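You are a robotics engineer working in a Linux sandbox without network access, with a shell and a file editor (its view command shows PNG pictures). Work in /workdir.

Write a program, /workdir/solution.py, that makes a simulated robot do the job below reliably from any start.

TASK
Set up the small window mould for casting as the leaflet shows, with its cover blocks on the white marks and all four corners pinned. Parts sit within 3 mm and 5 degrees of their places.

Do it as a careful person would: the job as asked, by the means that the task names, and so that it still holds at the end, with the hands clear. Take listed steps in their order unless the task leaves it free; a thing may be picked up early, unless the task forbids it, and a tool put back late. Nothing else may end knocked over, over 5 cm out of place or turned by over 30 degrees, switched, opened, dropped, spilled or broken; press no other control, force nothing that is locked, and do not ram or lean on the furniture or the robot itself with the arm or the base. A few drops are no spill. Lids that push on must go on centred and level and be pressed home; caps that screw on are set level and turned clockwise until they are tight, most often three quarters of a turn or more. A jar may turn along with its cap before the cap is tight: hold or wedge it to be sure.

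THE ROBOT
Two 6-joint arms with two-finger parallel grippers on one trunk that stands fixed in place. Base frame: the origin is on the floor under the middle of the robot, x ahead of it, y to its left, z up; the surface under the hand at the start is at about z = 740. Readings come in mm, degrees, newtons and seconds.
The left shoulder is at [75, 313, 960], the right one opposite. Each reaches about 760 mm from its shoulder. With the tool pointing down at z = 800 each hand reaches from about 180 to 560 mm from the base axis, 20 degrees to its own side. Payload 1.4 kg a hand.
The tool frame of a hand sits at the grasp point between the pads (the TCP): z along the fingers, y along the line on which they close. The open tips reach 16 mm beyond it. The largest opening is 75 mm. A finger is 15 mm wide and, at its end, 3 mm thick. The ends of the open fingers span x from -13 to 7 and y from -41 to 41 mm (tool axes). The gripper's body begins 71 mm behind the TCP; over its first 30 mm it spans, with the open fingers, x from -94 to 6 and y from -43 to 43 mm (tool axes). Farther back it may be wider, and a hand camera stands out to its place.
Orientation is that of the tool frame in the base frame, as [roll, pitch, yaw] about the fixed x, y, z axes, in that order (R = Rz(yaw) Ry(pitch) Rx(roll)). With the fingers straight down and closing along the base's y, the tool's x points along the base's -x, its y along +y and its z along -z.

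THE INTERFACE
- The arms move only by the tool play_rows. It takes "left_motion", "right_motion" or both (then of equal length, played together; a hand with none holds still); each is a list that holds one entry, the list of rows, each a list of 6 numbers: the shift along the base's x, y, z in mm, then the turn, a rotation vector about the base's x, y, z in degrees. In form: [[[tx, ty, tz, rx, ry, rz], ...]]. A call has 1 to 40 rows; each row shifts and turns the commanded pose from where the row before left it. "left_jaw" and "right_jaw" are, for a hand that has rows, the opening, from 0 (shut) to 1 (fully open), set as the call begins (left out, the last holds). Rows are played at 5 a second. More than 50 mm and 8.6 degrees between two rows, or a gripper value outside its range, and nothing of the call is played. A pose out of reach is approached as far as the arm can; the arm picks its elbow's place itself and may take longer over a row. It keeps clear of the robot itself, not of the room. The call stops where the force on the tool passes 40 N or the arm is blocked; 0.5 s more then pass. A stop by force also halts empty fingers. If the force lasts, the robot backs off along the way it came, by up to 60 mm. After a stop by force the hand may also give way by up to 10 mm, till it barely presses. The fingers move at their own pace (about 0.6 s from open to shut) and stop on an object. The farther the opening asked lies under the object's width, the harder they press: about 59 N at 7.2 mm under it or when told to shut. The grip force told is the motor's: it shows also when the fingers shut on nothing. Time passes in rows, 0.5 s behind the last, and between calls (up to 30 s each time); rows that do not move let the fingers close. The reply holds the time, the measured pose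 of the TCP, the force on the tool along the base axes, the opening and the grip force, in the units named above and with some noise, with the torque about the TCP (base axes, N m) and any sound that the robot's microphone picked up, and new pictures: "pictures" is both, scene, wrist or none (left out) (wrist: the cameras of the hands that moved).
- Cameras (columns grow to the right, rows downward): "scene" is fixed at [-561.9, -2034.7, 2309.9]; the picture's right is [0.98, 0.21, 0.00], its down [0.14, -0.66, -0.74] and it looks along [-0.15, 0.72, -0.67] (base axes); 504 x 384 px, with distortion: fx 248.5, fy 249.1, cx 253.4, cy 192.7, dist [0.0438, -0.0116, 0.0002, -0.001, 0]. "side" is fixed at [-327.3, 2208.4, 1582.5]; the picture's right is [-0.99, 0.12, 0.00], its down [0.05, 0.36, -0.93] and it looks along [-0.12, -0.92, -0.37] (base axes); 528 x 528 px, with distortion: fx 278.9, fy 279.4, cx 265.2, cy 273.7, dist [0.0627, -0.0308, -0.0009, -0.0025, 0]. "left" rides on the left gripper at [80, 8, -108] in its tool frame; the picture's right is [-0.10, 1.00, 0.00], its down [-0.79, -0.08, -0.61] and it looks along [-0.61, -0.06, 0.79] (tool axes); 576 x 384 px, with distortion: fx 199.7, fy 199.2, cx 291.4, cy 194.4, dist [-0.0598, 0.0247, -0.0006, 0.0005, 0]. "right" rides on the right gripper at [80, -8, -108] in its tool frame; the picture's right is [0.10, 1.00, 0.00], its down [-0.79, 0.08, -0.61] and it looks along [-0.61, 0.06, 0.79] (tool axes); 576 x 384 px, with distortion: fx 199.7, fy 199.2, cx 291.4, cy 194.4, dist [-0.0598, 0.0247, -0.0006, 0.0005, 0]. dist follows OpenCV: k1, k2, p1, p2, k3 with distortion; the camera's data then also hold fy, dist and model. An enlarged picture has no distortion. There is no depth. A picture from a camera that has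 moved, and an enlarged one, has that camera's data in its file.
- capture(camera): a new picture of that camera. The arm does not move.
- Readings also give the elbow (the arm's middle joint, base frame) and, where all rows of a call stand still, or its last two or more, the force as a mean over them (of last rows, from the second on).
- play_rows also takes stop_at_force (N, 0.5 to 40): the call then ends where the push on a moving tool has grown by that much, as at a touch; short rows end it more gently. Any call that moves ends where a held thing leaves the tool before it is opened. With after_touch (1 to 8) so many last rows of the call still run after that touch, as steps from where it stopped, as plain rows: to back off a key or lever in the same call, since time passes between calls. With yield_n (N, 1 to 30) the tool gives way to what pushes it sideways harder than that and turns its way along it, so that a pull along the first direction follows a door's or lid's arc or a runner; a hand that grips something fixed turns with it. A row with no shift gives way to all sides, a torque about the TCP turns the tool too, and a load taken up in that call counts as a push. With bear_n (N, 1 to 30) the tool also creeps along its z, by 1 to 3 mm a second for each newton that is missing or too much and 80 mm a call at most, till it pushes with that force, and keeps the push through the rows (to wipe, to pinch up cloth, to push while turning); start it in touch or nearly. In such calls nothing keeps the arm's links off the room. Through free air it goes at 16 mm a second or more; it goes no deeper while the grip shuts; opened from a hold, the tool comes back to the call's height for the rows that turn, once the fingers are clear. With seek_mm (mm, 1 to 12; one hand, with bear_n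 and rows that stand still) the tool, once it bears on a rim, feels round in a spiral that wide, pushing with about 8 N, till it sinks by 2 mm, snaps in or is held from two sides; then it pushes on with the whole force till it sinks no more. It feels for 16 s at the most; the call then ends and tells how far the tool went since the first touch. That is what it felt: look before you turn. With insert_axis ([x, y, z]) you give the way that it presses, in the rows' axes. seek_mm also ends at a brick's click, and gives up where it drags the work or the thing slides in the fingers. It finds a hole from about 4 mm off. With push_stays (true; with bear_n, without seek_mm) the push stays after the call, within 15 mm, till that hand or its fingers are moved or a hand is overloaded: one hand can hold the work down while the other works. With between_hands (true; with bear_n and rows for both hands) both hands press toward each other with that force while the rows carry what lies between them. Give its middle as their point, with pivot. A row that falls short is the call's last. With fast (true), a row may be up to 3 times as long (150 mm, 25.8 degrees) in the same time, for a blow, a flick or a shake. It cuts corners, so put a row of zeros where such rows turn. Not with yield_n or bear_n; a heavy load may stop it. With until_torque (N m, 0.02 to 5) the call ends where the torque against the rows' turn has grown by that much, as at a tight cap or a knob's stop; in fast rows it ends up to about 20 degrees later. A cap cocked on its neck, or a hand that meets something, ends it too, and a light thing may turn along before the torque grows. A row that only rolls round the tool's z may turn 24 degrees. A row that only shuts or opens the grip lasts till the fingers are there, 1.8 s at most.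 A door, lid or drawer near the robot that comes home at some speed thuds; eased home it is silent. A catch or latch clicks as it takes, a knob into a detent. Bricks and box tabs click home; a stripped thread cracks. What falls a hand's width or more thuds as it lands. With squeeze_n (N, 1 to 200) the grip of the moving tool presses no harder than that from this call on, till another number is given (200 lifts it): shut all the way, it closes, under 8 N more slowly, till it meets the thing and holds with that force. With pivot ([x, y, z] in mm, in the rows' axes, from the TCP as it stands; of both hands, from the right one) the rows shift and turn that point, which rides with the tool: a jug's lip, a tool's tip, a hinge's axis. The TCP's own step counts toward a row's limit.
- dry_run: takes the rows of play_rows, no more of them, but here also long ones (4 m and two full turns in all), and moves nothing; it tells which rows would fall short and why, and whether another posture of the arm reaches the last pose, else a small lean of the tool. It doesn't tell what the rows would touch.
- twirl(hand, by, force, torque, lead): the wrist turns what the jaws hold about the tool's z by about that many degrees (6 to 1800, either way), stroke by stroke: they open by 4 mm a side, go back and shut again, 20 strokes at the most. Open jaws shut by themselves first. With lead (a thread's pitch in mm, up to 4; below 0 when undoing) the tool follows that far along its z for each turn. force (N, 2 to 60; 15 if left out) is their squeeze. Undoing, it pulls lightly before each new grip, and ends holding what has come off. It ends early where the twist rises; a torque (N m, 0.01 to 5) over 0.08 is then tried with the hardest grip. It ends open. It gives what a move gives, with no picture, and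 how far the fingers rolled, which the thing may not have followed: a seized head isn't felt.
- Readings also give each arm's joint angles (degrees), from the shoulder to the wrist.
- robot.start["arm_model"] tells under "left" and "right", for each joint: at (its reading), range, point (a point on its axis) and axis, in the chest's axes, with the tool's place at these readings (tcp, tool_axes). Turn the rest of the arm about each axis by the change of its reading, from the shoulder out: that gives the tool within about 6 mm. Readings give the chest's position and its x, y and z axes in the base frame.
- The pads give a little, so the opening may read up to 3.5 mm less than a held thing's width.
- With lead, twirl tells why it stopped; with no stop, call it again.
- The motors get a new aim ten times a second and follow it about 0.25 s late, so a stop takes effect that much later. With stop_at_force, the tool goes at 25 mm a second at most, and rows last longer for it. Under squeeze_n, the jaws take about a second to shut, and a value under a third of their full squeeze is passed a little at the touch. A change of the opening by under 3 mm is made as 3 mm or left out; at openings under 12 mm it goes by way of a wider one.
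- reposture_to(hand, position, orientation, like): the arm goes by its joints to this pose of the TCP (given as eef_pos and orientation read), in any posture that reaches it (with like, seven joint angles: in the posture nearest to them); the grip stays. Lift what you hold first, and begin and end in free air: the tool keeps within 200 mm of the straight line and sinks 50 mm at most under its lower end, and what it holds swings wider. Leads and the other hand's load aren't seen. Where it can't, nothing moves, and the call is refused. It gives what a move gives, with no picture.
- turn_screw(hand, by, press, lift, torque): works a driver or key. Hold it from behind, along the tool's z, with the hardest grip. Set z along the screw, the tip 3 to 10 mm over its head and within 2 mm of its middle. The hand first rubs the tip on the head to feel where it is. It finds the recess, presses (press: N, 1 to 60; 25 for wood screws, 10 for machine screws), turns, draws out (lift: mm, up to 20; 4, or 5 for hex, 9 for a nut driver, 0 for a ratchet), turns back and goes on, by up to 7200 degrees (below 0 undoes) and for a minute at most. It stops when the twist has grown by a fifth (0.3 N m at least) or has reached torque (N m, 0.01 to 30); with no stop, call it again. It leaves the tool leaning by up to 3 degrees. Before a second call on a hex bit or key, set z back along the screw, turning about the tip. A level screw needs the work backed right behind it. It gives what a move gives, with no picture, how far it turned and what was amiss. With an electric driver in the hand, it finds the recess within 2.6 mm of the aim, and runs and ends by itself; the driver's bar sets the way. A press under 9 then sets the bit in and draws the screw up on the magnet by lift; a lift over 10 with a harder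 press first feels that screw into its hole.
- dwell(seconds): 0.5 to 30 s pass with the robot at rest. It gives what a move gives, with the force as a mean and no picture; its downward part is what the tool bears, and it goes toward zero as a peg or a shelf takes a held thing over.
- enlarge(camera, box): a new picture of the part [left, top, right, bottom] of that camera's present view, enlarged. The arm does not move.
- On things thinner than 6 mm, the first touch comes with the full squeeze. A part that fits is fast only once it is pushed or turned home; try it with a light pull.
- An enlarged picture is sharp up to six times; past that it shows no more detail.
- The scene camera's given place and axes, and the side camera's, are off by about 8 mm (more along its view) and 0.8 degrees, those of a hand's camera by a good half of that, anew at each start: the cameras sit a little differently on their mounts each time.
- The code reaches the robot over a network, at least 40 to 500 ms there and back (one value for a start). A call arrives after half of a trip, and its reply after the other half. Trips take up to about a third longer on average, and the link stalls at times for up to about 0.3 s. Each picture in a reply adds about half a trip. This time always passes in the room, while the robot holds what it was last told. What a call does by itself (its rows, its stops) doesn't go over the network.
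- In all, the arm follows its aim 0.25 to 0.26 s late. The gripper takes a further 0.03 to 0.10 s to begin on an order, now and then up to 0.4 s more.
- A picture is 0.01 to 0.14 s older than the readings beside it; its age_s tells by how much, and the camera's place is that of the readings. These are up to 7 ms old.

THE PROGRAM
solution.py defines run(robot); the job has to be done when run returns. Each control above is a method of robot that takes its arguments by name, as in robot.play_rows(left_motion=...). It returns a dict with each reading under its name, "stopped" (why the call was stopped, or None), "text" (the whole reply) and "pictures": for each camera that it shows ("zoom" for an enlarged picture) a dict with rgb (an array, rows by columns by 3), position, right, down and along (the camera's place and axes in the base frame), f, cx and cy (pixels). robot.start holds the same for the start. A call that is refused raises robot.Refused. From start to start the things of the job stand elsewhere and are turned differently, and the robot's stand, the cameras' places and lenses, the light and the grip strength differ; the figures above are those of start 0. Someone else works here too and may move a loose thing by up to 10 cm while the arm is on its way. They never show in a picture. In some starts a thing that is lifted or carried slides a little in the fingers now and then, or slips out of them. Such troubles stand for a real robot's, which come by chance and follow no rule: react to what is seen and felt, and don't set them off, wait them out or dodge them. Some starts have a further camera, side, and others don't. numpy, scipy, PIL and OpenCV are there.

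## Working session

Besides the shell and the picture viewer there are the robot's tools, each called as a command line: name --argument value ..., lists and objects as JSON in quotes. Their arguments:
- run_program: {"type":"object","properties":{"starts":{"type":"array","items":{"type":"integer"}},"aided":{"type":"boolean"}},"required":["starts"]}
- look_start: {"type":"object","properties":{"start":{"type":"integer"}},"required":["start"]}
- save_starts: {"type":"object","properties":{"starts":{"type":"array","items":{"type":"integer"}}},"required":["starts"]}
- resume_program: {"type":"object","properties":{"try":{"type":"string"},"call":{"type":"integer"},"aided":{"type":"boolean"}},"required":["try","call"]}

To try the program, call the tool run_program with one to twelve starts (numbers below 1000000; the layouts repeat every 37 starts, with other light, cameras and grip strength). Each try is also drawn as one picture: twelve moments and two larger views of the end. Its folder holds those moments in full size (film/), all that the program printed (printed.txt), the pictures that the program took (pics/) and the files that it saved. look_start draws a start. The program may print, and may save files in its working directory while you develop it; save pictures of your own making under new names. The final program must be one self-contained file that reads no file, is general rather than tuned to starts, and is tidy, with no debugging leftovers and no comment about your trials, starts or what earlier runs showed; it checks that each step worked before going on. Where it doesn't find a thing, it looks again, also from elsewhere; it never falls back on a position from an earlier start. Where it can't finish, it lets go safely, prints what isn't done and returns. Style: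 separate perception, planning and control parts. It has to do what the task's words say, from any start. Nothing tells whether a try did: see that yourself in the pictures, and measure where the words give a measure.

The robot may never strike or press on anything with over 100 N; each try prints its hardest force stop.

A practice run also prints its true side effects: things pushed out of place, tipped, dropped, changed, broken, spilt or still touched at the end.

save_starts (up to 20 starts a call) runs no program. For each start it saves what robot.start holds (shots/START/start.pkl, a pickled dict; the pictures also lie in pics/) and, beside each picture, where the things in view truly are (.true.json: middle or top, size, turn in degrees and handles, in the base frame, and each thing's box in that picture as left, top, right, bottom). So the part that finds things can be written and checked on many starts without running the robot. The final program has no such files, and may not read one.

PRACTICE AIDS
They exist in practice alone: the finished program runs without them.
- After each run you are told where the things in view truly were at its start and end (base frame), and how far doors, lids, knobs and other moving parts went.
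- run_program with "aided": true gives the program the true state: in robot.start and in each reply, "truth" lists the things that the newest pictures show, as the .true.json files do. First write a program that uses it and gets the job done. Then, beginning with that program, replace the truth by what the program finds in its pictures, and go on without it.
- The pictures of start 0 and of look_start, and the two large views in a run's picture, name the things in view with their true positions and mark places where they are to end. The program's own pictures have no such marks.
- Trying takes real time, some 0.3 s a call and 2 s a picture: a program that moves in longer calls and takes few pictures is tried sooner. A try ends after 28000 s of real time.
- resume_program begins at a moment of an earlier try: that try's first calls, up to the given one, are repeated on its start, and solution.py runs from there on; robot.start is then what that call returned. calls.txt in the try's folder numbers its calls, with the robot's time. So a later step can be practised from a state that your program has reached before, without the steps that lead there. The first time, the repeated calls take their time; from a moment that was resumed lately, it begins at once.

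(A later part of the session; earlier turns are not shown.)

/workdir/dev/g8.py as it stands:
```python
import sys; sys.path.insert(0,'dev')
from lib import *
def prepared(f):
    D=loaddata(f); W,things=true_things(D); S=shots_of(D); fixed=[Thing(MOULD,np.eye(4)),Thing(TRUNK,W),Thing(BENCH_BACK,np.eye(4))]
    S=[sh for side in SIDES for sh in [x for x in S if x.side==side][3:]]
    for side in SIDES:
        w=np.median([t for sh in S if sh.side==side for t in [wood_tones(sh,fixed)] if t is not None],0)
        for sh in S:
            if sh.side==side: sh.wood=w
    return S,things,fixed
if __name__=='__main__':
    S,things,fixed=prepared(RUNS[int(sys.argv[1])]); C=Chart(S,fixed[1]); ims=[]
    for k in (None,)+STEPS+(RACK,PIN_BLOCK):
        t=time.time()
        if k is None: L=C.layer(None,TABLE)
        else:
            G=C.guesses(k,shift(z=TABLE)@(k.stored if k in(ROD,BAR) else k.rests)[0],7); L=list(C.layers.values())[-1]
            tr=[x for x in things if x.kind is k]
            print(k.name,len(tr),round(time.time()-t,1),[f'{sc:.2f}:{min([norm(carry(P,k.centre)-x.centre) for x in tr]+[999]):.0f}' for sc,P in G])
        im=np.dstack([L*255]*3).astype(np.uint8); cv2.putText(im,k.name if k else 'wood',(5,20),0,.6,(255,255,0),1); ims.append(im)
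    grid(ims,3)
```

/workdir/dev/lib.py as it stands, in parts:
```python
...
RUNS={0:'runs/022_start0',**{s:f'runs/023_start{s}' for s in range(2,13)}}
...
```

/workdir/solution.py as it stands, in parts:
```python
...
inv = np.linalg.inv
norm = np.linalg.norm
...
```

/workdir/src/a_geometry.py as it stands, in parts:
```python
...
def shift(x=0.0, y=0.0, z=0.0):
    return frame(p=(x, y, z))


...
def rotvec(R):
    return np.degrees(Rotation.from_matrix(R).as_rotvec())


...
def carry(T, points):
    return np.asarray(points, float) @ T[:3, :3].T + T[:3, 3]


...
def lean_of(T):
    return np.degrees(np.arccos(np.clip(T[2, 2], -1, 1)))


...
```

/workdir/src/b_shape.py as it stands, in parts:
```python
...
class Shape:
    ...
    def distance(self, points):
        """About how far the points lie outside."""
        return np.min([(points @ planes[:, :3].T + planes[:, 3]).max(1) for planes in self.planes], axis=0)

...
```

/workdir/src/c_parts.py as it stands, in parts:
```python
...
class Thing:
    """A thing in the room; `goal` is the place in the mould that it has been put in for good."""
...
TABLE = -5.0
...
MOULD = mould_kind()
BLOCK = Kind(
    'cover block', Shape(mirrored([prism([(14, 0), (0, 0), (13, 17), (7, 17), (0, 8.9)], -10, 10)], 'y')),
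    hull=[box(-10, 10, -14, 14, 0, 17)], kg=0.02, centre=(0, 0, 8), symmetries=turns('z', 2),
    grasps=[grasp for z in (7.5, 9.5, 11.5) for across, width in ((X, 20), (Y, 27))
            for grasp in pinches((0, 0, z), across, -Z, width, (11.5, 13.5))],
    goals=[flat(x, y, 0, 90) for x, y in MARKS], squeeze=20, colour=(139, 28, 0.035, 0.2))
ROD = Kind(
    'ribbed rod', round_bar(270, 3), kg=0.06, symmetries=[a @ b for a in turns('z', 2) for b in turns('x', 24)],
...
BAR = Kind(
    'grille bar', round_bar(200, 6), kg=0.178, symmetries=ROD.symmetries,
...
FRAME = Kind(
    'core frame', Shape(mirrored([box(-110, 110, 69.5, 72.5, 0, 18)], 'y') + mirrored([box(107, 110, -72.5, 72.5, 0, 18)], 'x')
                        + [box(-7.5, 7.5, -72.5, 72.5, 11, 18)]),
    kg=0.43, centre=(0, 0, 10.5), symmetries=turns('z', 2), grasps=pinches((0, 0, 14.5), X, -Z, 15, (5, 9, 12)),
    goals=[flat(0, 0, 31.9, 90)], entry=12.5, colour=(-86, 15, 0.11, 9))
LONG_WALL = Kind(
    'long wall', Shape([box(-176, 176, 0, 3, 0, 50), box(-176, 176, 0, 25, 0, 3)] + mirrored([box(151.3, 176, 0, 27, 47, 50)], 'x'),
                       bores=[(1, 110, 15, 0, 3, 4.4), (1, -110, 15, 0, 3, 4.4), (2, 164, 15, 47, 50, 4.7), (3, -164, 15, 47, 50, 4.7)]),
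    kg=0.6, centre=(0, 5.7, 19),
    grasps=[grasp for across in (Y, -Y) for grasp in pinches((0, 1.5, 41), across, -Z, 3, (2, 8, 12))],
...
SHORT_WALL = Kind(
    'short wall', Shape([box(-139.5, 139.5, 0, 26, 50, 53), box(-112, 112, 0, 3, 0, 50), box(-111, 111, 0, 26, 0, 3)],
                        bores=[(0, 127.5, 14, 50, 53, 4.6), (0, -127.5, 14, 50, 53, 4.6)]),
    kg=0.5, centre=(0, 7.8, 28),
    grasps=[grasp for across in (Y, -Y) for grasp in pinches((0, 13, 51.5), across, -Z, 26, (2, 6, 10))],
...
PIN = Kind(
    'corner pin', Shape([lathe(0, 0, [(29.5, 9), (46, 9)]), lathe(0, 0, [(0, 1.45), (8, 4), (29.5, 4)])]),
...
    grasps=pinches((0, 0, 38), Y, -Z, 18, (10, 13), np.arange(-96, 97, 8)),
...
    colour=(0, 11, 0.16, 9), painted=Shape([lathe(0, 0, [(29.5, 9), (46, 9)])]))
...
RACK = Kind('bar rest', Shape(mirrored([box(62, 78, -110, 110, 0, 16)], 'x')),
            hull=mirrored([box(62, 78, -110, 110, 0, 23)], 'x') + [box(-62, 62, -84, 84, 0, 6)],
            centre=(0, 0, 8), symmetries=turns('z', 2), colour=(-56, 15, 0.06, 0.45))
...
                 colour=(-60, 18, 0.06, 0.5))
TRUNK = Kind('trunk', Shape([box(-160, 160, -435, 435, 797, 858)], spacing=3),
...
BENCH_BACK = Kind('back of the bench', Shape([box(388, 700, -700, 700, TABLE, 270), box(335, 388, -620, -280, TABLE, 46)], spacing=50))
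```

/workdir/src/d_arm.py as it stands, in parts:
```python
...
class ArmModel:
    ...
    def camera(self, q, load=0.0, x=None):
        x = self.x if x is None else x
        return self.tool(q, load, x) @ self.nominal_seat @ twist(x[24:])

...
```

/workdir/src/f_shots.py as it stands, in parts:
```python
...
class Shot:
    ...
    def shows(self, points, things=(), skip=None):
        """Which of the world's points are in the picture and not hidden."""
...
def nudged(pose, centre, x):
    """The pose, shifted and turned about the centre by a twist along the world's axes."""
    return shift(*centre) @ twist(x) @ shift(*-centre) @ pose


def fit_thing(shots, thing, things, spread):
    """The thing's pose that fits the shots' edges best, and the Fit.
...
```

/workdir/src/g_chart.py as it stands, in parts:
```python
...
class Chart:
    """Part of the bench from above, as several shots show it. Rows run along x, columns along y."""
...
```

View /workdir/pics/mont.png

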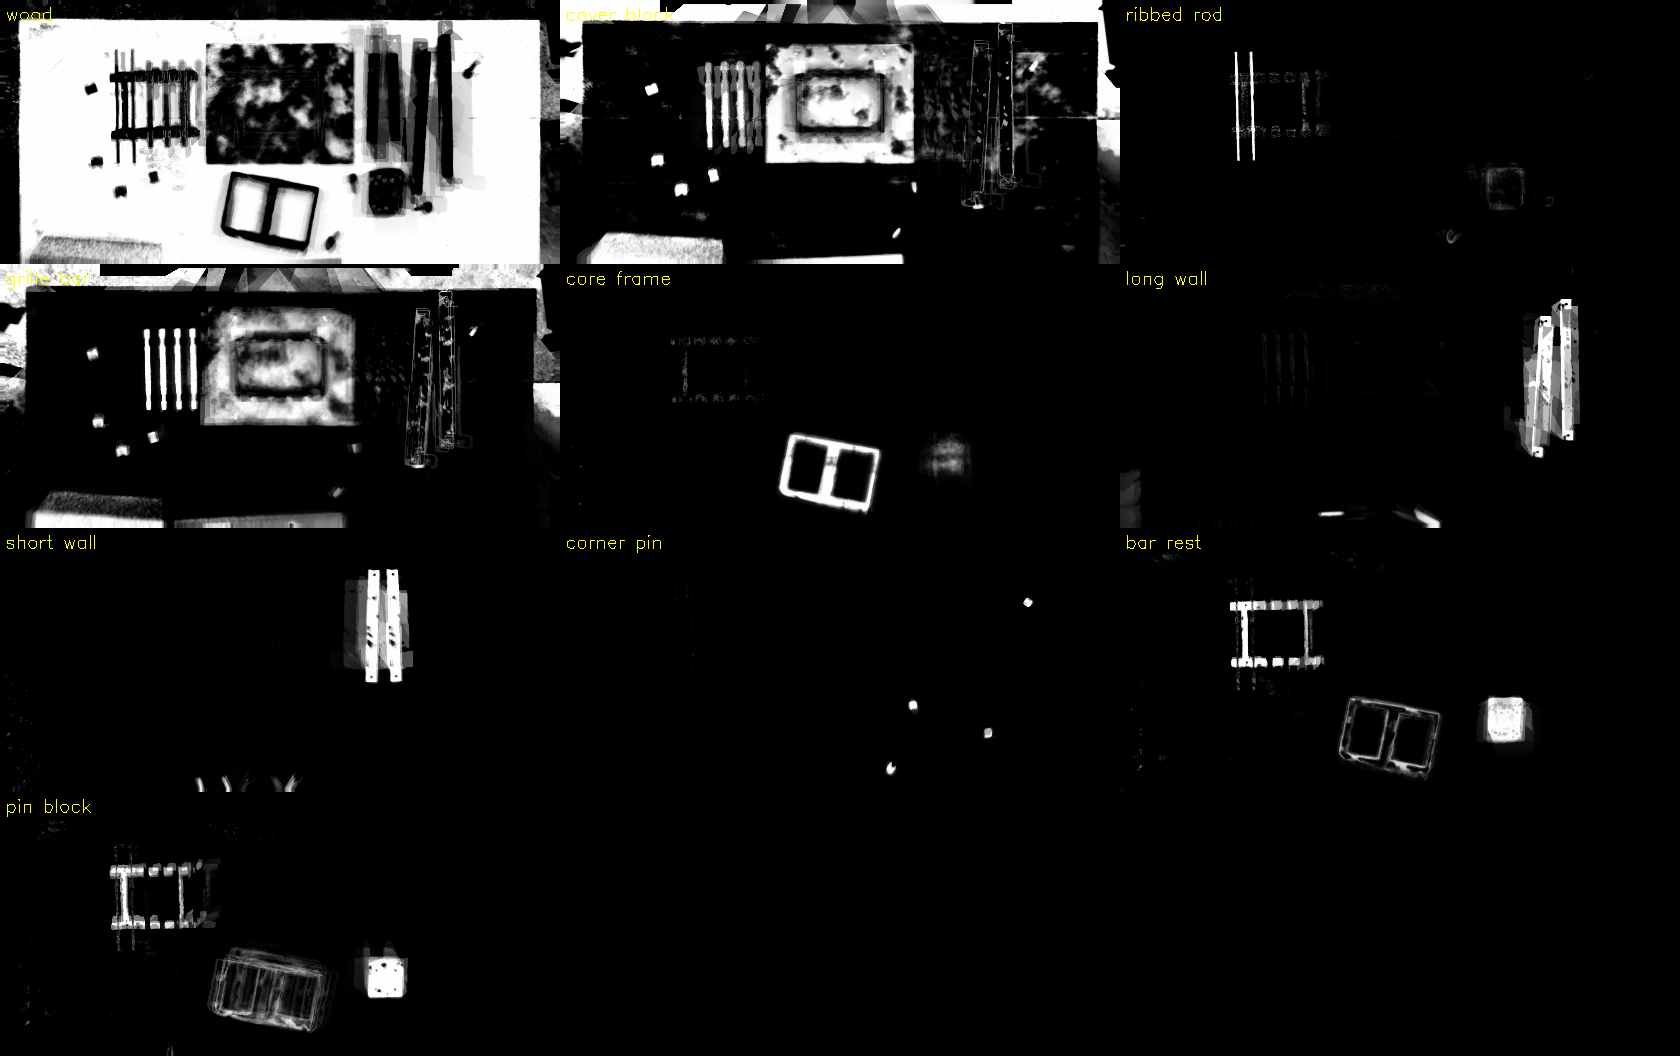

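```bash
cd /workdir; export OMP_NUM_THREADS=1
cat >> src/g_chart.py <<'E'


def depth_into(thing, other):
    """How deep two things reach into each other, in mm; negative if they are apart."""
    if norm(thing.centre - other.centre) > thing.kind.radius + other.kind.radius + 30:
        return -30.0
    return -min(b.kind.shape.distance(carry(inv(b.pose) @ a.pose, a.kind.outline)).min() for a, b in ((thing, other), (other, thing)))


def is_possible(thing, things):
    """Whether the thing can be where it seems to be, beside the things that are known."""
    x, y, _ = thing.centre
    if not (-215 < x < 388 and abs(y) < 655):
        return False
    for other in things:
        if other.kind is thing.kind and norm((other.centre - thing.centre)[:2]) < 16:
            return False
        holder = other.kind is PIN_BLOCK and thing.kind is PIN and lean_of(thing.pose) < 20
        if not holder and other.kind is not TRUNK and depth_into(thing, other) > (1.2 if other.kind in (LONG_WALL, SHORT_WALL) else 3.5):
            return False
    return True


def best_shots(shots, thing, things, count=3):
    points = carry(thing.pose, thing.kind.outline[::3])
    worth = [shot.shows(points, things, thing).mean() / max(norm(thing.centre - shot.camera[:3, 3]), 200) ** 2
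             if shot.shows(points).any() else 0 for shot in shots]
    return [shots[i] for i in np.argsort(worth)[::-1][:count] if worth[i] > 0.25 * max(worth)]


def find_things(chart, kind, things, count, rests):
    """Up to `count` further things of a kind: guessed from the chart, confirmed by their edges."""
    small, found = kind.radius < 50, []
    guesses = sorted((guess for rest in rests for guess in chart.guesses(kind, rest, 40)), key=lambda guess: -guess[0])
    guesses = [(score, pose) for score, pose in guesses if score > 0.25 and
               is_possible(Thing(kind, pose), [t for t in things if t.kind in (MOULD, BENCH_BACK, kind)])]
    for score, pose in guesses[:count + 3]:
        middle = carry(pose, (kind.painted.corners.min(0) + kind.painted.corners.max(0)) / 2)
        yaws = range(0, 180 if kind is BLOCK else 360, 30) if small else (0, 180) if len(kind.symmetries) == 1 else (0,)
        shots = best_shots(chart.shots, Thing(kind, pose), things)
        for yaw in yaws if shots and (lean_of(pose) > 20 or kind is not PIN) else (0,) if shots else ():
            thing = Thing(kind, nudged(pose, middle, (0, 0, 0, 0, 0, yaw)))
            for share in (1.0, 0.4):
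                thing.pose, fit = fit_thing(shots, thing, things, share * np.array((2.5, 2.5, 0, 0, 0, 10) if small else (5, 5, 0, 0, 0, 1)))
            if fit.count > 25:
                found.append((fit.support + 0.5 * score, fit.support, score, thing))
    accepted = []
    for merit, support, score, thing in sorted(found, key=lambda entry: -entry[0]):
        if len(accepted) < count and support > 0.3 and is_possible(thing, things + accepted):
            thing.dev = (support, score)
            accepted.append(thing)
    return accepted
E
cat > dev/g9.py <<'E'
from g8 import *
def err(t,tr):
    if not tr: return 999,0
    x=min(tr,key=lambda x:norm(x.centre-t.centre)); d=norm(x.centre-t.centre)
    a=min(norm(rotvec((inv(x.pose@S)@t.pose)[:3,:3])) for S in t.kind.symmetries)
    return d,a
for s in map(int,sys.argv[1:]):
    S,truth,things=prepared(RUNS[s]); C=Chart(S,things[1]); t0=time.time(); line=f'{s}:'
    for k in (LONG_WALL,SHORT_WALL,FRAME,PIN_BLOCK,BAR,ROD,RACK,PIN,BLOCK):
        n=len(k.goals) or 1; tr=[x for x in truth if x.kind is k]
        rests=k.stored if k in(ROD,BAR) else k.rests+k.stored
        F=find_things(C,k,things,n+(k in(BLOCK,PIN)),[shift(z=TABLE)@r for r in rests]); things+=F[:n]
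        line+=f' {k.name.split()[-1]}'+('!' if len(F)<n else '')+'['+' '.join('%.0f/%.0f'%(100*t.dev[0],100*t.dev[1])+(':%.0f,%.0f'%err(t,tr) if max(err(t,tr)[0]/2,err(t,tr)[1]/8)>1 else '') for t in F)+']'
    print(line,round(time.time()-t0),flush=True)
    pickle.dump(([(t.kind.name,t.pose) for t in things]),open(f'dev/found{s}.pkl','wb'))
E
(python dev/g9.py 0 2 3 4 5 6 > /tmp/a.txt 2>&1 & python dev/g9.py 7 8 9 10 11 12 > /tmp/b.txt 2>&1; wait); cat /tmp/a.txt /tmp/b.txt
```

```text
0: wall[89/60 76/66] wall[95/61 83/61] frame[80/64] block[89/58] bar[74/90 73/89 69/89 66/89] rod[93/78 88/78:2,0] rest[81/58] pin[80/85 72/85 59/84:3,1 59/85:3,2 37/27:35,90] block[78/94:2,1 80/86 64/90 61/92 31/80:670,89] 79
2: wall[86/61 74/72] wall[91/61 80/57:9,179] frame[78/62:3,0] block[91/66:999,0] bar[68/88 64/90 62/89 59/88] rod![90/71] rest[67/57:999,0] pin[74/86 66/78:425,160 59/89:207,25 60/83:467,120 43/80:189,90] block[94/87 86/89 81/88 72/91 37/75:381,75] 79
3: wall[91/67 89/59] wall[82/66 69/66:10,180] frame[82/57] block[93/48:999,0] bar[53/90 53/89:3,1 52/91:2,1 52/89:3,0] rod[74/78 73/78] rest[66/58:999,0] pin[82/73:79,95 73/89:109,94 69/88 71/80 58/41:49,90] block[87/85 82/87 76/89 66/91 60/67:206,14] 76
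4: wall[74/65:2,0 70/61] wall[92/67 80/62:9,180] frame[84/58] block[78/63:2,1] bar[63/87 61/87 62/83 58/86] rod[98/74 84/74] rest[75/57] pin[83/94:4,4 84/90:2,1 79/92:3,1 76/88 41/52:45,90] block[89/93 87/90 87/89 86/89 39/70:395,80] 78
5: wall[85/67 77/67] wall[65/68:11,180 64/63] frame[80/61] block[90/70:999,0] bar[69/88 65/87 62/86:2,0 59/87] rod[91/73 80/77] rest[74/57:999,0] pin[78/85 63/85 62/74:4,0 55/87:66,0 45/34:38,90] block[78/86 79/85 61/87 37/71:356,31] 78
6: wall[83/65 78/69] wall[95/69 96/65] frame[84/65] block[90/54:999,0] bar[67/86 60/88 59/88 57/88:2,0] rod[72/74:3,0 68/74] rest[62/57:999,0] pin[82/81 76/89 73/82 70/86:0,8 54/49:40,90] block[80/88:3,0 73/95:3,6 75/82 70/89:2,0 47/72:644,63] 76
7: wall[90/62 89/56:2,0] wall[95/56 75/58] frame[70/62:2,1] block[84/70] bar[66/90 66/83 59/86 60/79] rod[80/69 77/66] rest[65/52] pin[82/84:3,0 78/92:3,1 78/90 78/84 49/71:39,90] block[87/90 83/87 79/88 60/94:3,1 43/68:298,35] 79
8: wall[94/63 81/55] wall[62/62:9,180 63/57] frame[80/58] block[80/67] bar[80/87:17,0 69/89 60/87 50/90] rod[90/75 83/81] rest[54/60] pin[74/92 76/85 73/81 72/74:2,11 33/46:33,90] block[81/91 77/92 72/95 65/93 34/68:493,12] 76
9: wall[92/69 76/52:25,0] wall[88/67 81/63] frame[70/62] block[76/57] bar[72/87 68/84 66/85 62/88:6,0] rod[91/68 86/65:20,0] rest[72/60] pin[70/95 69/88:2,0 67/89 63/89:9,166 42/58:37,90] block[82/94 80/89:3,0 74/86:4,1 63/87 36/71:382,4] 79
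10: wall[83/65 77/60:3,0] wall[95/64 83/58] frame[85/61] block[56/67] bar[69/88:6,1 58/89 58/88:3,0 57/88:3,0] rod[96/74:2,0 92/76:2,0] rest[56/51:3,0] pin[70/86:3,2 64/89 65/84:2,1 62/84 37/56:43,90] block[86/91 79/90 67/87 65/90 35/64:147,34] 76
11: wall[88/62:2,0 78/55] wall[91/62:2,0 84/66] frame[73/62] block[80/52] bar[64/86:2,1 61/86 59/87 58/87:3,1] rod[97/78 86/79] rest[74/58] pin[76/80 71/87 66/87:2,4 66/84 40/45:37,90] block[76/96 81/79:3,0 72/93 72/83 38/63:174,50] 76
12: wall[87/59 75/66] wall[93/61 74/61:11,180] frame[85/61] block[86/73] bar[71/89 67/87 64/87 64/77] rod[91/77 88/77] rest[66/55] pin[73/98 77/89 72/87 67/89 40/71:37,90] block[89/88 81/86 76/88 72/91:2,0 42/63:313,10] 76
```

```bash
cd /workdir; ls; wc -l src/*.py dev/*.py; cat src/a_geometry.py src/b_shape.py
```

```text
dev
old
pics
runs
shots
solution.py
src
start0
    88 src/a_geometry.py
   109 src/b_shape.py
   120 src/c_parts.py
   158 src/d_arm.py
   173 src/e_edges.py
   157 src/f_shots.py
   136 src/g_chart.py
   134 src/h_room.py
   132 src/j_control.py
   126 src/k_scout.py
    15 dev/a1.py
    10 dev/a2.py
    31 dev/a3.py
    12 dev/a4.py
    12 dev/a5.py
    43 dev/a6.py
    32 dev/a7.py
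    20 dev/a8.py
     8 dev/a9.py
    11 dev/b1.py
     9 dev/b2.py
    51 dev/b3.py
    44 dev/b4.py
    21 dev/b5.py
    45 dev/b6.py
     9 dev/c1.py
    16 dev/c2.py
    12 dev/c3.py
     5 dev/c4.py
    13 dev/c5.py
     5 dev/c6.py
    25 dev/c7.py
    19 dev/c8.py
    22 dev/e1.py
    37 dev/e10.py
    22 dev/e11.py
    31 dev/e12.py
    11 dev/e13.py
    28 dev/e2.py
    28 dev/e3.py
    19 dev/e4.py
    49 dev/e5.py
    25 dev/e6.py
    25 dev/e7.py
    20 dev/e8.py
    35 dev/e9.py
    40 dev/ex_base.py
     5 dev/g1.py
     4 dev/g2.py
    13 dev/g3.py
    11 dev/g4.py
     7 dev/g5.py
    22 dev/g6.py
    33 dev/g7.py
    21 dev/g8.py
    15 dev/g9.py
    42 dev/hooks.py
    35 dev/kin0.py
    28 dev/layouts.py
   109 dev/lib.py
     5 dev/mk.py
    24 dev/mk0.py
    10 dev/mont.py
    31 dev/util.py
     7 dev/v1.py
     7 dev/x1.py
  2622 total
"""Sets up the small window mould: cover blocks, rods, grille bars, core frame, walls, pins.

Parts: geometry and part models, perception, the arm's model, control, planning, the job.
Units are mm and degrees; poses are 4x4 matrices.
"""
import functools
import itertools

import cv2
import numpy as np
from scipy import ndimage
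from scipy.sparse.csgraph import dijkstra
from scipy.spatial import ConvexHull
from scipy.spatial.transform import Rotation

inv = np.linalg.inv
norm = np.linalg.norm


# ============================================================================ geometry

def rot(axis, deg):
    c, s = np.cos(np.radians(deg)), np.sin(np.radians(deg))
    if axis == 'x':
        return np.array([[1, 0, 0], [0, c, -s], [0, s, c]])
    if axis == 'y':
        return np.array([[c, 0, s], [0, 1, 0], [-s, 0, c]])
    return np.array([[c, -s, 0], [s, c, 0], [0, 0, 1]])


def frame(R=None, p=(0, 0, 0)):
    T = np.eye(4)
    if R is not None:
        T[:3, :3] = R
    T[:3, 3] = p
    return T


def shift(x=0.0, y=0.0, z=0.0):
    return frame(p=(x, y, z))


def flat(x, y, z, yaw=0.0):
    return frame(rot('z', yaw), (x, y, z))


def rotvec(R):
    return np.degrees(Rotation.from_matrix(R).as_rotvec())


def twist(v):
    """The pose of a shift and a rotation vector."""
    return frame(cv2.Rodrigues(np.radians(np.asarray(v[3:6], float)))[0], v[:3])


def untwist(T):
    return np.concatenate([T[..., :3, 3], rotvec(T[..., :3, :3])], -1)


def step(A, B):
    """Shift and turn, along and about the base axes, that lead from pose A to pose B."""
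    return np.r_[B[:3, 3] - A[:3, 3], rotvec(B[:3, :3] @ A[:3, :3].T)]


def stepped(A, v):
    return frame(twist(v)[:3, :3] @ A[:3, :3], A[:3, 3] + v[:3])


def carry(T, points):
    return np.asarray(points, float) @ T[:3, :3].T + T[:3, 3]


def yaw_of(T):
    return np.degrees(np.arctan2(T[1, 0], T[0, 0]))


def lean_of(T):
    return np.degrees(np.arccos(np.clip(T[2, 2], -1, 1)))


def wrap(deg, period=360.0):
    return (deg + period / 2) % period - period / 2


def unit(v):
    return v / np.maximum(norm(v, axis=-1, keepdims=True), 1e-9)


# ============================================================================ part models

def box(x0, x1, y0, y1, z0, z1):
    return np.array(list(itertools.product((x0, x1), (y0, y1), (z0, z1))), float)


def ring(x, y, z, radius, sides=24):
    a = np.arange(sides) * 2 * np.pi / sides
    return np.c_[x + radius * np.cos(a), y + radius * np.sin(a), np.full(sides, float(z))]


def lathe(x, y, profile):
    """An upright round body from (z, radius) pairs."""
    return np.vstack([ring(x, y, z, radius) for z, radius in profile])


def prism(profile, x0, x1):
    """A (y, z) profile drawn out along x."""
    return np.array([(x, y, z) for x in (x0, x1) for y, z in profile], float)


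class Shape:
    """A rigid thing: convex solids, outlines drawn on them and upright bores, with points along all edges.

    A bore is (index of its solid, x, y, lower z, upper z, radius).
    """

    def __init__(self, solids, outlines=(), bores=(), spacing=1.0):
        self.bores = bores
        outlines = list(outlines) + [ring(x, y, z, radius) for _, x, y, *ends, radius in bores for z in ends]
        self.corners = np.vstack(list(solids) + list(outlines))
        self.solids, self.planes, self.balls = list(solids), [], []
        edges, first = [], 0
        for corners in solids:
            edges += self._add_solid(corners, first)
            first += len(corners)
        for line in outlines:
            for i in range(len(line)):
                edges.append((first + i, first + (i + 1) % len(line), np.zeros(3), np.zeros(3), False))
            first += len(line)
        self._sample(edges, spacing)

    def _add_solid(self, corners, first):
        hull = ConvexHull(corners)
        self.planes.append(hull.equations[np.unique(hull.equations.round(4), axis=0, return_index=True)[1]])
        middle = (corners.min(0) + corners.max(0)) / 2
        self.balls.append((middle, norm(corners - middle, axis=1).max()))
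        edges = []
        for f, (triangle, neighbours) in enumerate(zip(hull.simplices, hull.neighbors)):
            for k, g in enumerate(neighbours):
                n1, n2 = hull.equations[f, :3], hull.equations[g, :3]
                if f < g and n1 @ n2 < 0.9995:
                    i, j = np.delete(triangle, k)
                    edges.append((first + i, first + j, n1, n2, n1 @ n2 > 0.93))
        return edges

    def _sample(self, edges, spacing):
        rows = []
        for i, j, n1, n2, smooth in edges:
            length = norm(self.corners[j] - self.corners[i])
            count = max(1, int(round(length / spacing)))
            rows += [(i, j, (k + 0.5) / count, length / count, smooth, *n1, *n2) for k in range(count)]
        rows = np.array(rows, float)
        a, b = self.corners[rows[:, 0].astype(int)], self.corners[rows[:, 1].astype(int)]
        points, tangents = a + rows[:, 2:3] * (b - a), unit(b - a)
        drawn = norm(rows[:, 5:8], axis=1) < 0.5
        keep = drawn | self._is_crease(points, tangents, rows[:, 5:8], rows[:, 4] > 0)
        self.ends, self.fraction = rows[keep, :2].astype(int), rows[keep, 2]
        self.points, self.tangents, self.drawn = points[keep], tangents[keep], drawn[keep]
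        self.length, self.smooth = rows[keep, 3], rows[keep, 4] > 0
        self.face1, self.face2 = rows[keep, 5:8], rows[keep, 8:11]
        self.lot = np.arange(keep.sum()) * 0.6180339887 % 1

    def _is_crease(self, points, tangents, normals, smooth):
        """False where an edge of one solid lies buried, or flush with the face of another."""
        across = np.cross(tangents, normals)
        filled = sum(self.contains(points + 0.15 * (np.cos(a) * normals + np.sin(a) * across)).astype(int)
                     for a in (np.arange(24) + 0.5) * np.pi / 12)
        return np.where(smooth, filled <= 12, (filled != 12) & (filled < 23))

    def contains(self, points, margin=0.0):
        return self.distance(points) < margin

    def distance(self, points):
        """About how far the points lie outside."""
        return np.min([(points @ planes[:, :3].T + planes[:, 3]).max(1) for planes in self.planes], axis=0)

    def hides(self, eye, points, margin=-0.05):
        """Which points this shape, grown by the margin, hides from the eye (all in its frame)."""
        rays = points - eye
        reach = norm(rays, axis=1)
        hidden = np.zeros(len(points), bool)
        for solid, (planes, (middle, radius)) in enumerate(zip(self.planes, self.balls)):
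            along = np.clip(rays @ (middle - eye) / reach ** 2, 0, 1)
            near = ~hidden & (norm(eye + along[:, None] * rays - middle, axis=1) < radius + 2 * max(margin, 0))
            for _, x, y, *ends, bore in (b for b in self.bores if b[0] == solid):
                cuts = [eye[:2] + rays[:, :2] * (z - eye[2]) / np.minimum(rays[:, 2:], -1e-6) for z in ends]
                near &= np.maximum(*(norm(cut - (x, y), axis=1) for cut in cuts)) > bore - margin
            if not near.any():
                continue
            start = planes[:, :3] @ eye + planes[:, 3] - margin
            slope = rays[near] @ planes[:, :3].T
            cut = -start / np.where(np.abs(slope) < 1e-9, 1e-9, slope)
            enter = np.where(slope <= -1e-9, cut, 0).max(1)
            leave = np.where(slope > -1e-9, cut, 1).min(1)
            hidden[near] = np.maximum(enter, 0) < np.minimum(leave, 1 - 0.3 / reach[near])
        return hidden
```

```bash
cd /workdir; cat src/c_parts.py
```

```text
def mirrored(solids, axes='xy'):
    flips = itertools.product(*[(1, -1) if axis in axes else (1,) for axis in 'xyz'])
    return [solid * flip for flip in flips for solid in solids]


def turns(axis, count):
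    return [frame(rot(axis, 360 * i / count)) for i in range(count)]


def pinches(point, across, down, width, depths, leans=np.arange(-56, 57, 8)):
    """Grasps that close along `across` on a point, which lies `depth` from the TCP towards the fingertips.

    Each is (tool pose in the part's frame, width there, a cost that grows as the hold gets shallower).
    """
    upright = np.c_[np.cross(across, down), across, down]
    return [(frame(upright @ rot('y', lean), point) @ shift(0.5, 0, -depth), width, depth / 10)
            for lean in leans for depth in depths]


class Kind:
    """What is known beforehand about one kind of thing.

    rests are its poses on a level surface at z = 0, the usual one first, and stored is its pose in its holder.
    goals are its places in the mould; from `entry` above them it first meets the mould.
    colour is (hue, hue's half width, least and most saturation) against the bench's wood, see Shot.tint.
    """

    def __init__(self, name, shape, hull=None, kg=0.0, centre=(0, 0, 0), symmetries=(np.eye(4),), rests=(np.eye(4),),
                 stored=(), grasps=(), goals=(), entry=0.0, squeeze=200, colour=None, painted=None):
        self.name, self.shape, self.kg, self.centre, self.colour = name, shape, kg, np.array(centre, float), colour
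        self.boxes = np.array([(solid.min(0), solid.max(0)) for solid in hull or shape.solids])
        self.symmetries, self.rests, self.stored = np.array(symmetries), list(rests), list(stored)
        self.painted = painted or shape
        self.grasps, self.goals, self.entry, self.squeeze = list(grasps), list(goals), entry, squeeze
        self.radius = norm(shape.corners - self.centre, axis=1).max()
        self.outline = shape.points[np.unique((shape.points / max(self.radius / 12, 4)).round(), axis=0, return_index=True)[1]]


class Thing:
    """A thing in the room; `goal` is the place in the mould that it has been put in for good."""

    def __init__(self, kind, pose):
        self.kind, self.pose, self.goal = kind, pose, None

    @property
    def centre(self):
        return carry(self.pose, self.kind.centre)


def mould_kind():
    """The pallet with its core. Its frame, on the plate's top with x away from the robot, is the world frame."""
    plate, ends = box(-149.8, 149.8, -184.8, 184.8, -4.6, 0), mirrored([box(-72.5, 72.5, 107.1, 110, 0, 31.9)], 'y')
    notches = (-66, -22, 22, 66)
    lefts = [[(-110, 19.3), (-110, 31.9)]] + [[(y + 6.5, 19.3), (y + 6.5, 28.9), (y + 8.5, 31.9)] for y in notches]
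    rights = [[(y - 6.5, 19.3), (y - 6.5, 28.9), (y - 8.5, 31.9)] for y in notches] + [[(110, 19.3), (110, 31.9)]]
    sides = [box(69.5, 72.5, -110, 110, 0, 19.3)] + [prism(a + b, 69.5, 72.5) for a, b in zip(lefts, rights)]
    post = np.vstack([box(59, 69, 96.5, 106.5, 0, 36), box(59, 65, 96.5, 102.5, 44, 44)[::2]])
    studs = mirrored([post, lathe(127.5, 110, [(0, 3.5), (11, 3.5), (16, 1.4)])])
    marks = [(x, y, 0.1) + np.array([(1, 1, 0), (1, -1, 0), (-1, -1, 0), (-1, 1, 0)]) * (16.1, 13.1, 0) for x, y in MARKS]
    return Kind('mould', Shape([plate] + ends + mirrored(sides, 'x') + studs, marks, spacing=1.5),
                hull=[plate] + ends + mirrored([box(69.5, 72.5, -110, 110, 0, 31.9)], 'x') + studs)


def round_bar(length, radius):
    return Shape([lathe(0, 0, [(-length / 2, radius), (length / 2, radius)])[:, [2, 0, 1]]])


X, Y, Z = np.eye(3)
TABLE = -5.0
MARKS = np.array([(92.5, 100), (92.5, -100), (-92.5, -100), (-92.5, 100)])
MOULD = mould_kind()

BLOCK = Kind(
    'cover block', Shape(mirrored([prism([(14, 0), (0, 0), (13, 17), (7, 17), (0, 8.9)], -10, 10)], 'y')),
    hull=[box(-10, 10, -14, 14, 0, 17)], kg=0.02, centre=(0, 0, 8), symmetries=turns('z', 2),
    grasps=[grasp for z in (7.5, 9.5, 11.5) for across, width in ((X, 20), (Y, 27))
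            for grasp in pinches((0, 0, z), across, -Z, width, (11.5, 13.5))],
    goals=[flat(x, y, 0, 90) for x, y in MARKS], squeeze=20, colour=(139, 28, 0.035, 0.2))
ROD = Kind(
    'ribbed rod', round_bar(270, 3), kg=0.06, symmetries=[a @ b for a in turns('z', 2) for b in turns('x', 24)],
    rests=[shift(z=3)], stored=[shift(z=19)], grasps=pinches((0, 0, 0), Y, -Z, 6, (9, 12, 14)),
    goals=[flat(x, 0, 13.5, 90) for x in (92.5, -92.5)], entry=6.5, colour=(-25, 16, 0.08, 0.5))
BAR = Kind(
    'grille bar', round_bar(200, 6), kg=0.178, symmetries=ROD.symmetries,
    rests=[shift(z=6)], stored=[shift(z=22)], grasps=pinches((0, 0, 0), Y, -Z, 12, (8, 12)),
    goals=[flat(0, y, 25.4) for y in (66, 22, -22, -66)], entry=12.5, colour=(130, 22, 0.055, 0.3))
FRAME = Kind(
    'core frame', Shape(mirrored([box(-110, 110, 69.5, 72.5, 0, 18)], 'y') + mirrored([box(107, 110, -72.5, 72.5, 0, 18)], 'x')
                        + [box(-7.5, 7.5, -72.5, 72.5, 11, 18)]),
    kg=0.43, centre=(0, 0, 10.5), symmetries=turns('z', 2), grasps=pinches((0, 0, 14.5), X, -Z, 15, (5, 9, 12)),
    goals=[flat(0, 0, 31.9, 90)], entry=12.5, colour=(-86, 15, 0.11, 9))
LONG_WALL = Kind(
    'long wall', Shape([box(-176, 176, 0, 3, 0, 50), box(-176, 176, 0, 25, 0, 3)] + mirrored([box(151.3, 176, 0, 27, 47, 50)], 'x'),
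                       bores=[(1, 110, 15, 0, 3, 4.4), (1, -110, 15, 0, 3, 4.4), (2, 164, 15, 47, 50, 4.7), (3, -164, 15, 47, 50, 4.7)]),
    kg=0.6, centre=(0, 5.7, 19),
    grasps=[grasp for across in (Y, -Y) for grasp in pinches((0, 1.5, 41), across, -Z, 3, (2, 8, 12))],
    goals=[flat(112.5, 0, 0, -90), flat(-112.5, 0, 0, 90)], entry=16, colour=(125, 15, 0.16, 9))
SHORT_WALL = Kind(
    'short wall', Shape([box(-139.5, 139.5, 0, 26, 50, 53), box(-112, 112, 0, 3, 0, 50), box(-111, 111, 0, 26, 0, 3)],
                        bores=[(0, 127.5, 14, 50, 53, 4.6), (0, -127.5, 14, 50, 53, 4.6)]),
    kg=0.5, centre=(0, 7.8, 28),
    grasps=[grasp for across in (Y, -Y) for grasp in pinches((0, 13, 51.5), across, -Z, 26, (2, 6, 10))],
    goals=[flat(0, 150, 0, 0), flat(0, -150, 0, 180)], entry=50, colour=(-161, 18, 0.08, 9))
PIN = Kind(
    'corner pin', Shape([lathe(0, 0, [(29.5, 9), (46, 9)]), lathe(0, 0, [(0, 1.45), (8, 4), (29.5, 4)])]),
    kg=0.03, centre=(0, 0, 33), symmetries=turns('z', 24), rests=[frame(rot('y', 90), (-33, 0, 9))], stored=[shift(z=4.5)],
    grasps=pinches((0, 0, 38), Y, -Z, 18, (10, 13), np.arange(-96, 97, 8)),
    goals=[flat(x, y, 23.5) for x in (127.5, -127.5) for y in (164, -164)], entry=29.5, squeeze=25,
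    colour=(0, 11, 0.16, 9), painted=Shape([lathe(0, 0, [(29.5, 9), (46, 9)])]))
STEPS = (BLOCK, ROD, BAR, FRAME, LONG_WALL, SHORT_WALL, PIN)

RACK = Kind('bar rest', Shape(mirrored([box(62, 78, -110, 110, 0, 16)], 'x')),
            hull=mirrored([box(62, 78, -110, 110, 0, 23)], 'x') + [box(-62, 62, -84, 84, 0, 6)],
            centre=(0, 0, 8), symmetries=turns('z', 2), colour=(-56, 15, 0.06, 0.45))
PIN_BLOCK = Kind('pin block', Shape([box(-42, 42, -42, 42, 0, 34)]), centre=(0, 0, 17), symmetries=turns('z', 4),
                 colour=(-60, 18, 0.06, 0.5))
TRUNK = Kind('trunk', Shape([box(-160, 160, -435, 435, 797, 858)], spacing=3),
             hull=[box(-160, 160, -435, 435, 797, 858), box(-70, 20, -50, 50, 858, 1500)] + mirrored([box(0, 115, 245, 355, 858, 1000)], 'y'))
BENCH_BACK = Kind('back of the bench', Shape([box(388, 700, -700, 700, TABLE, 270), box(335, 388, -620, -280, TABLE, 46)], spacing=50))
```

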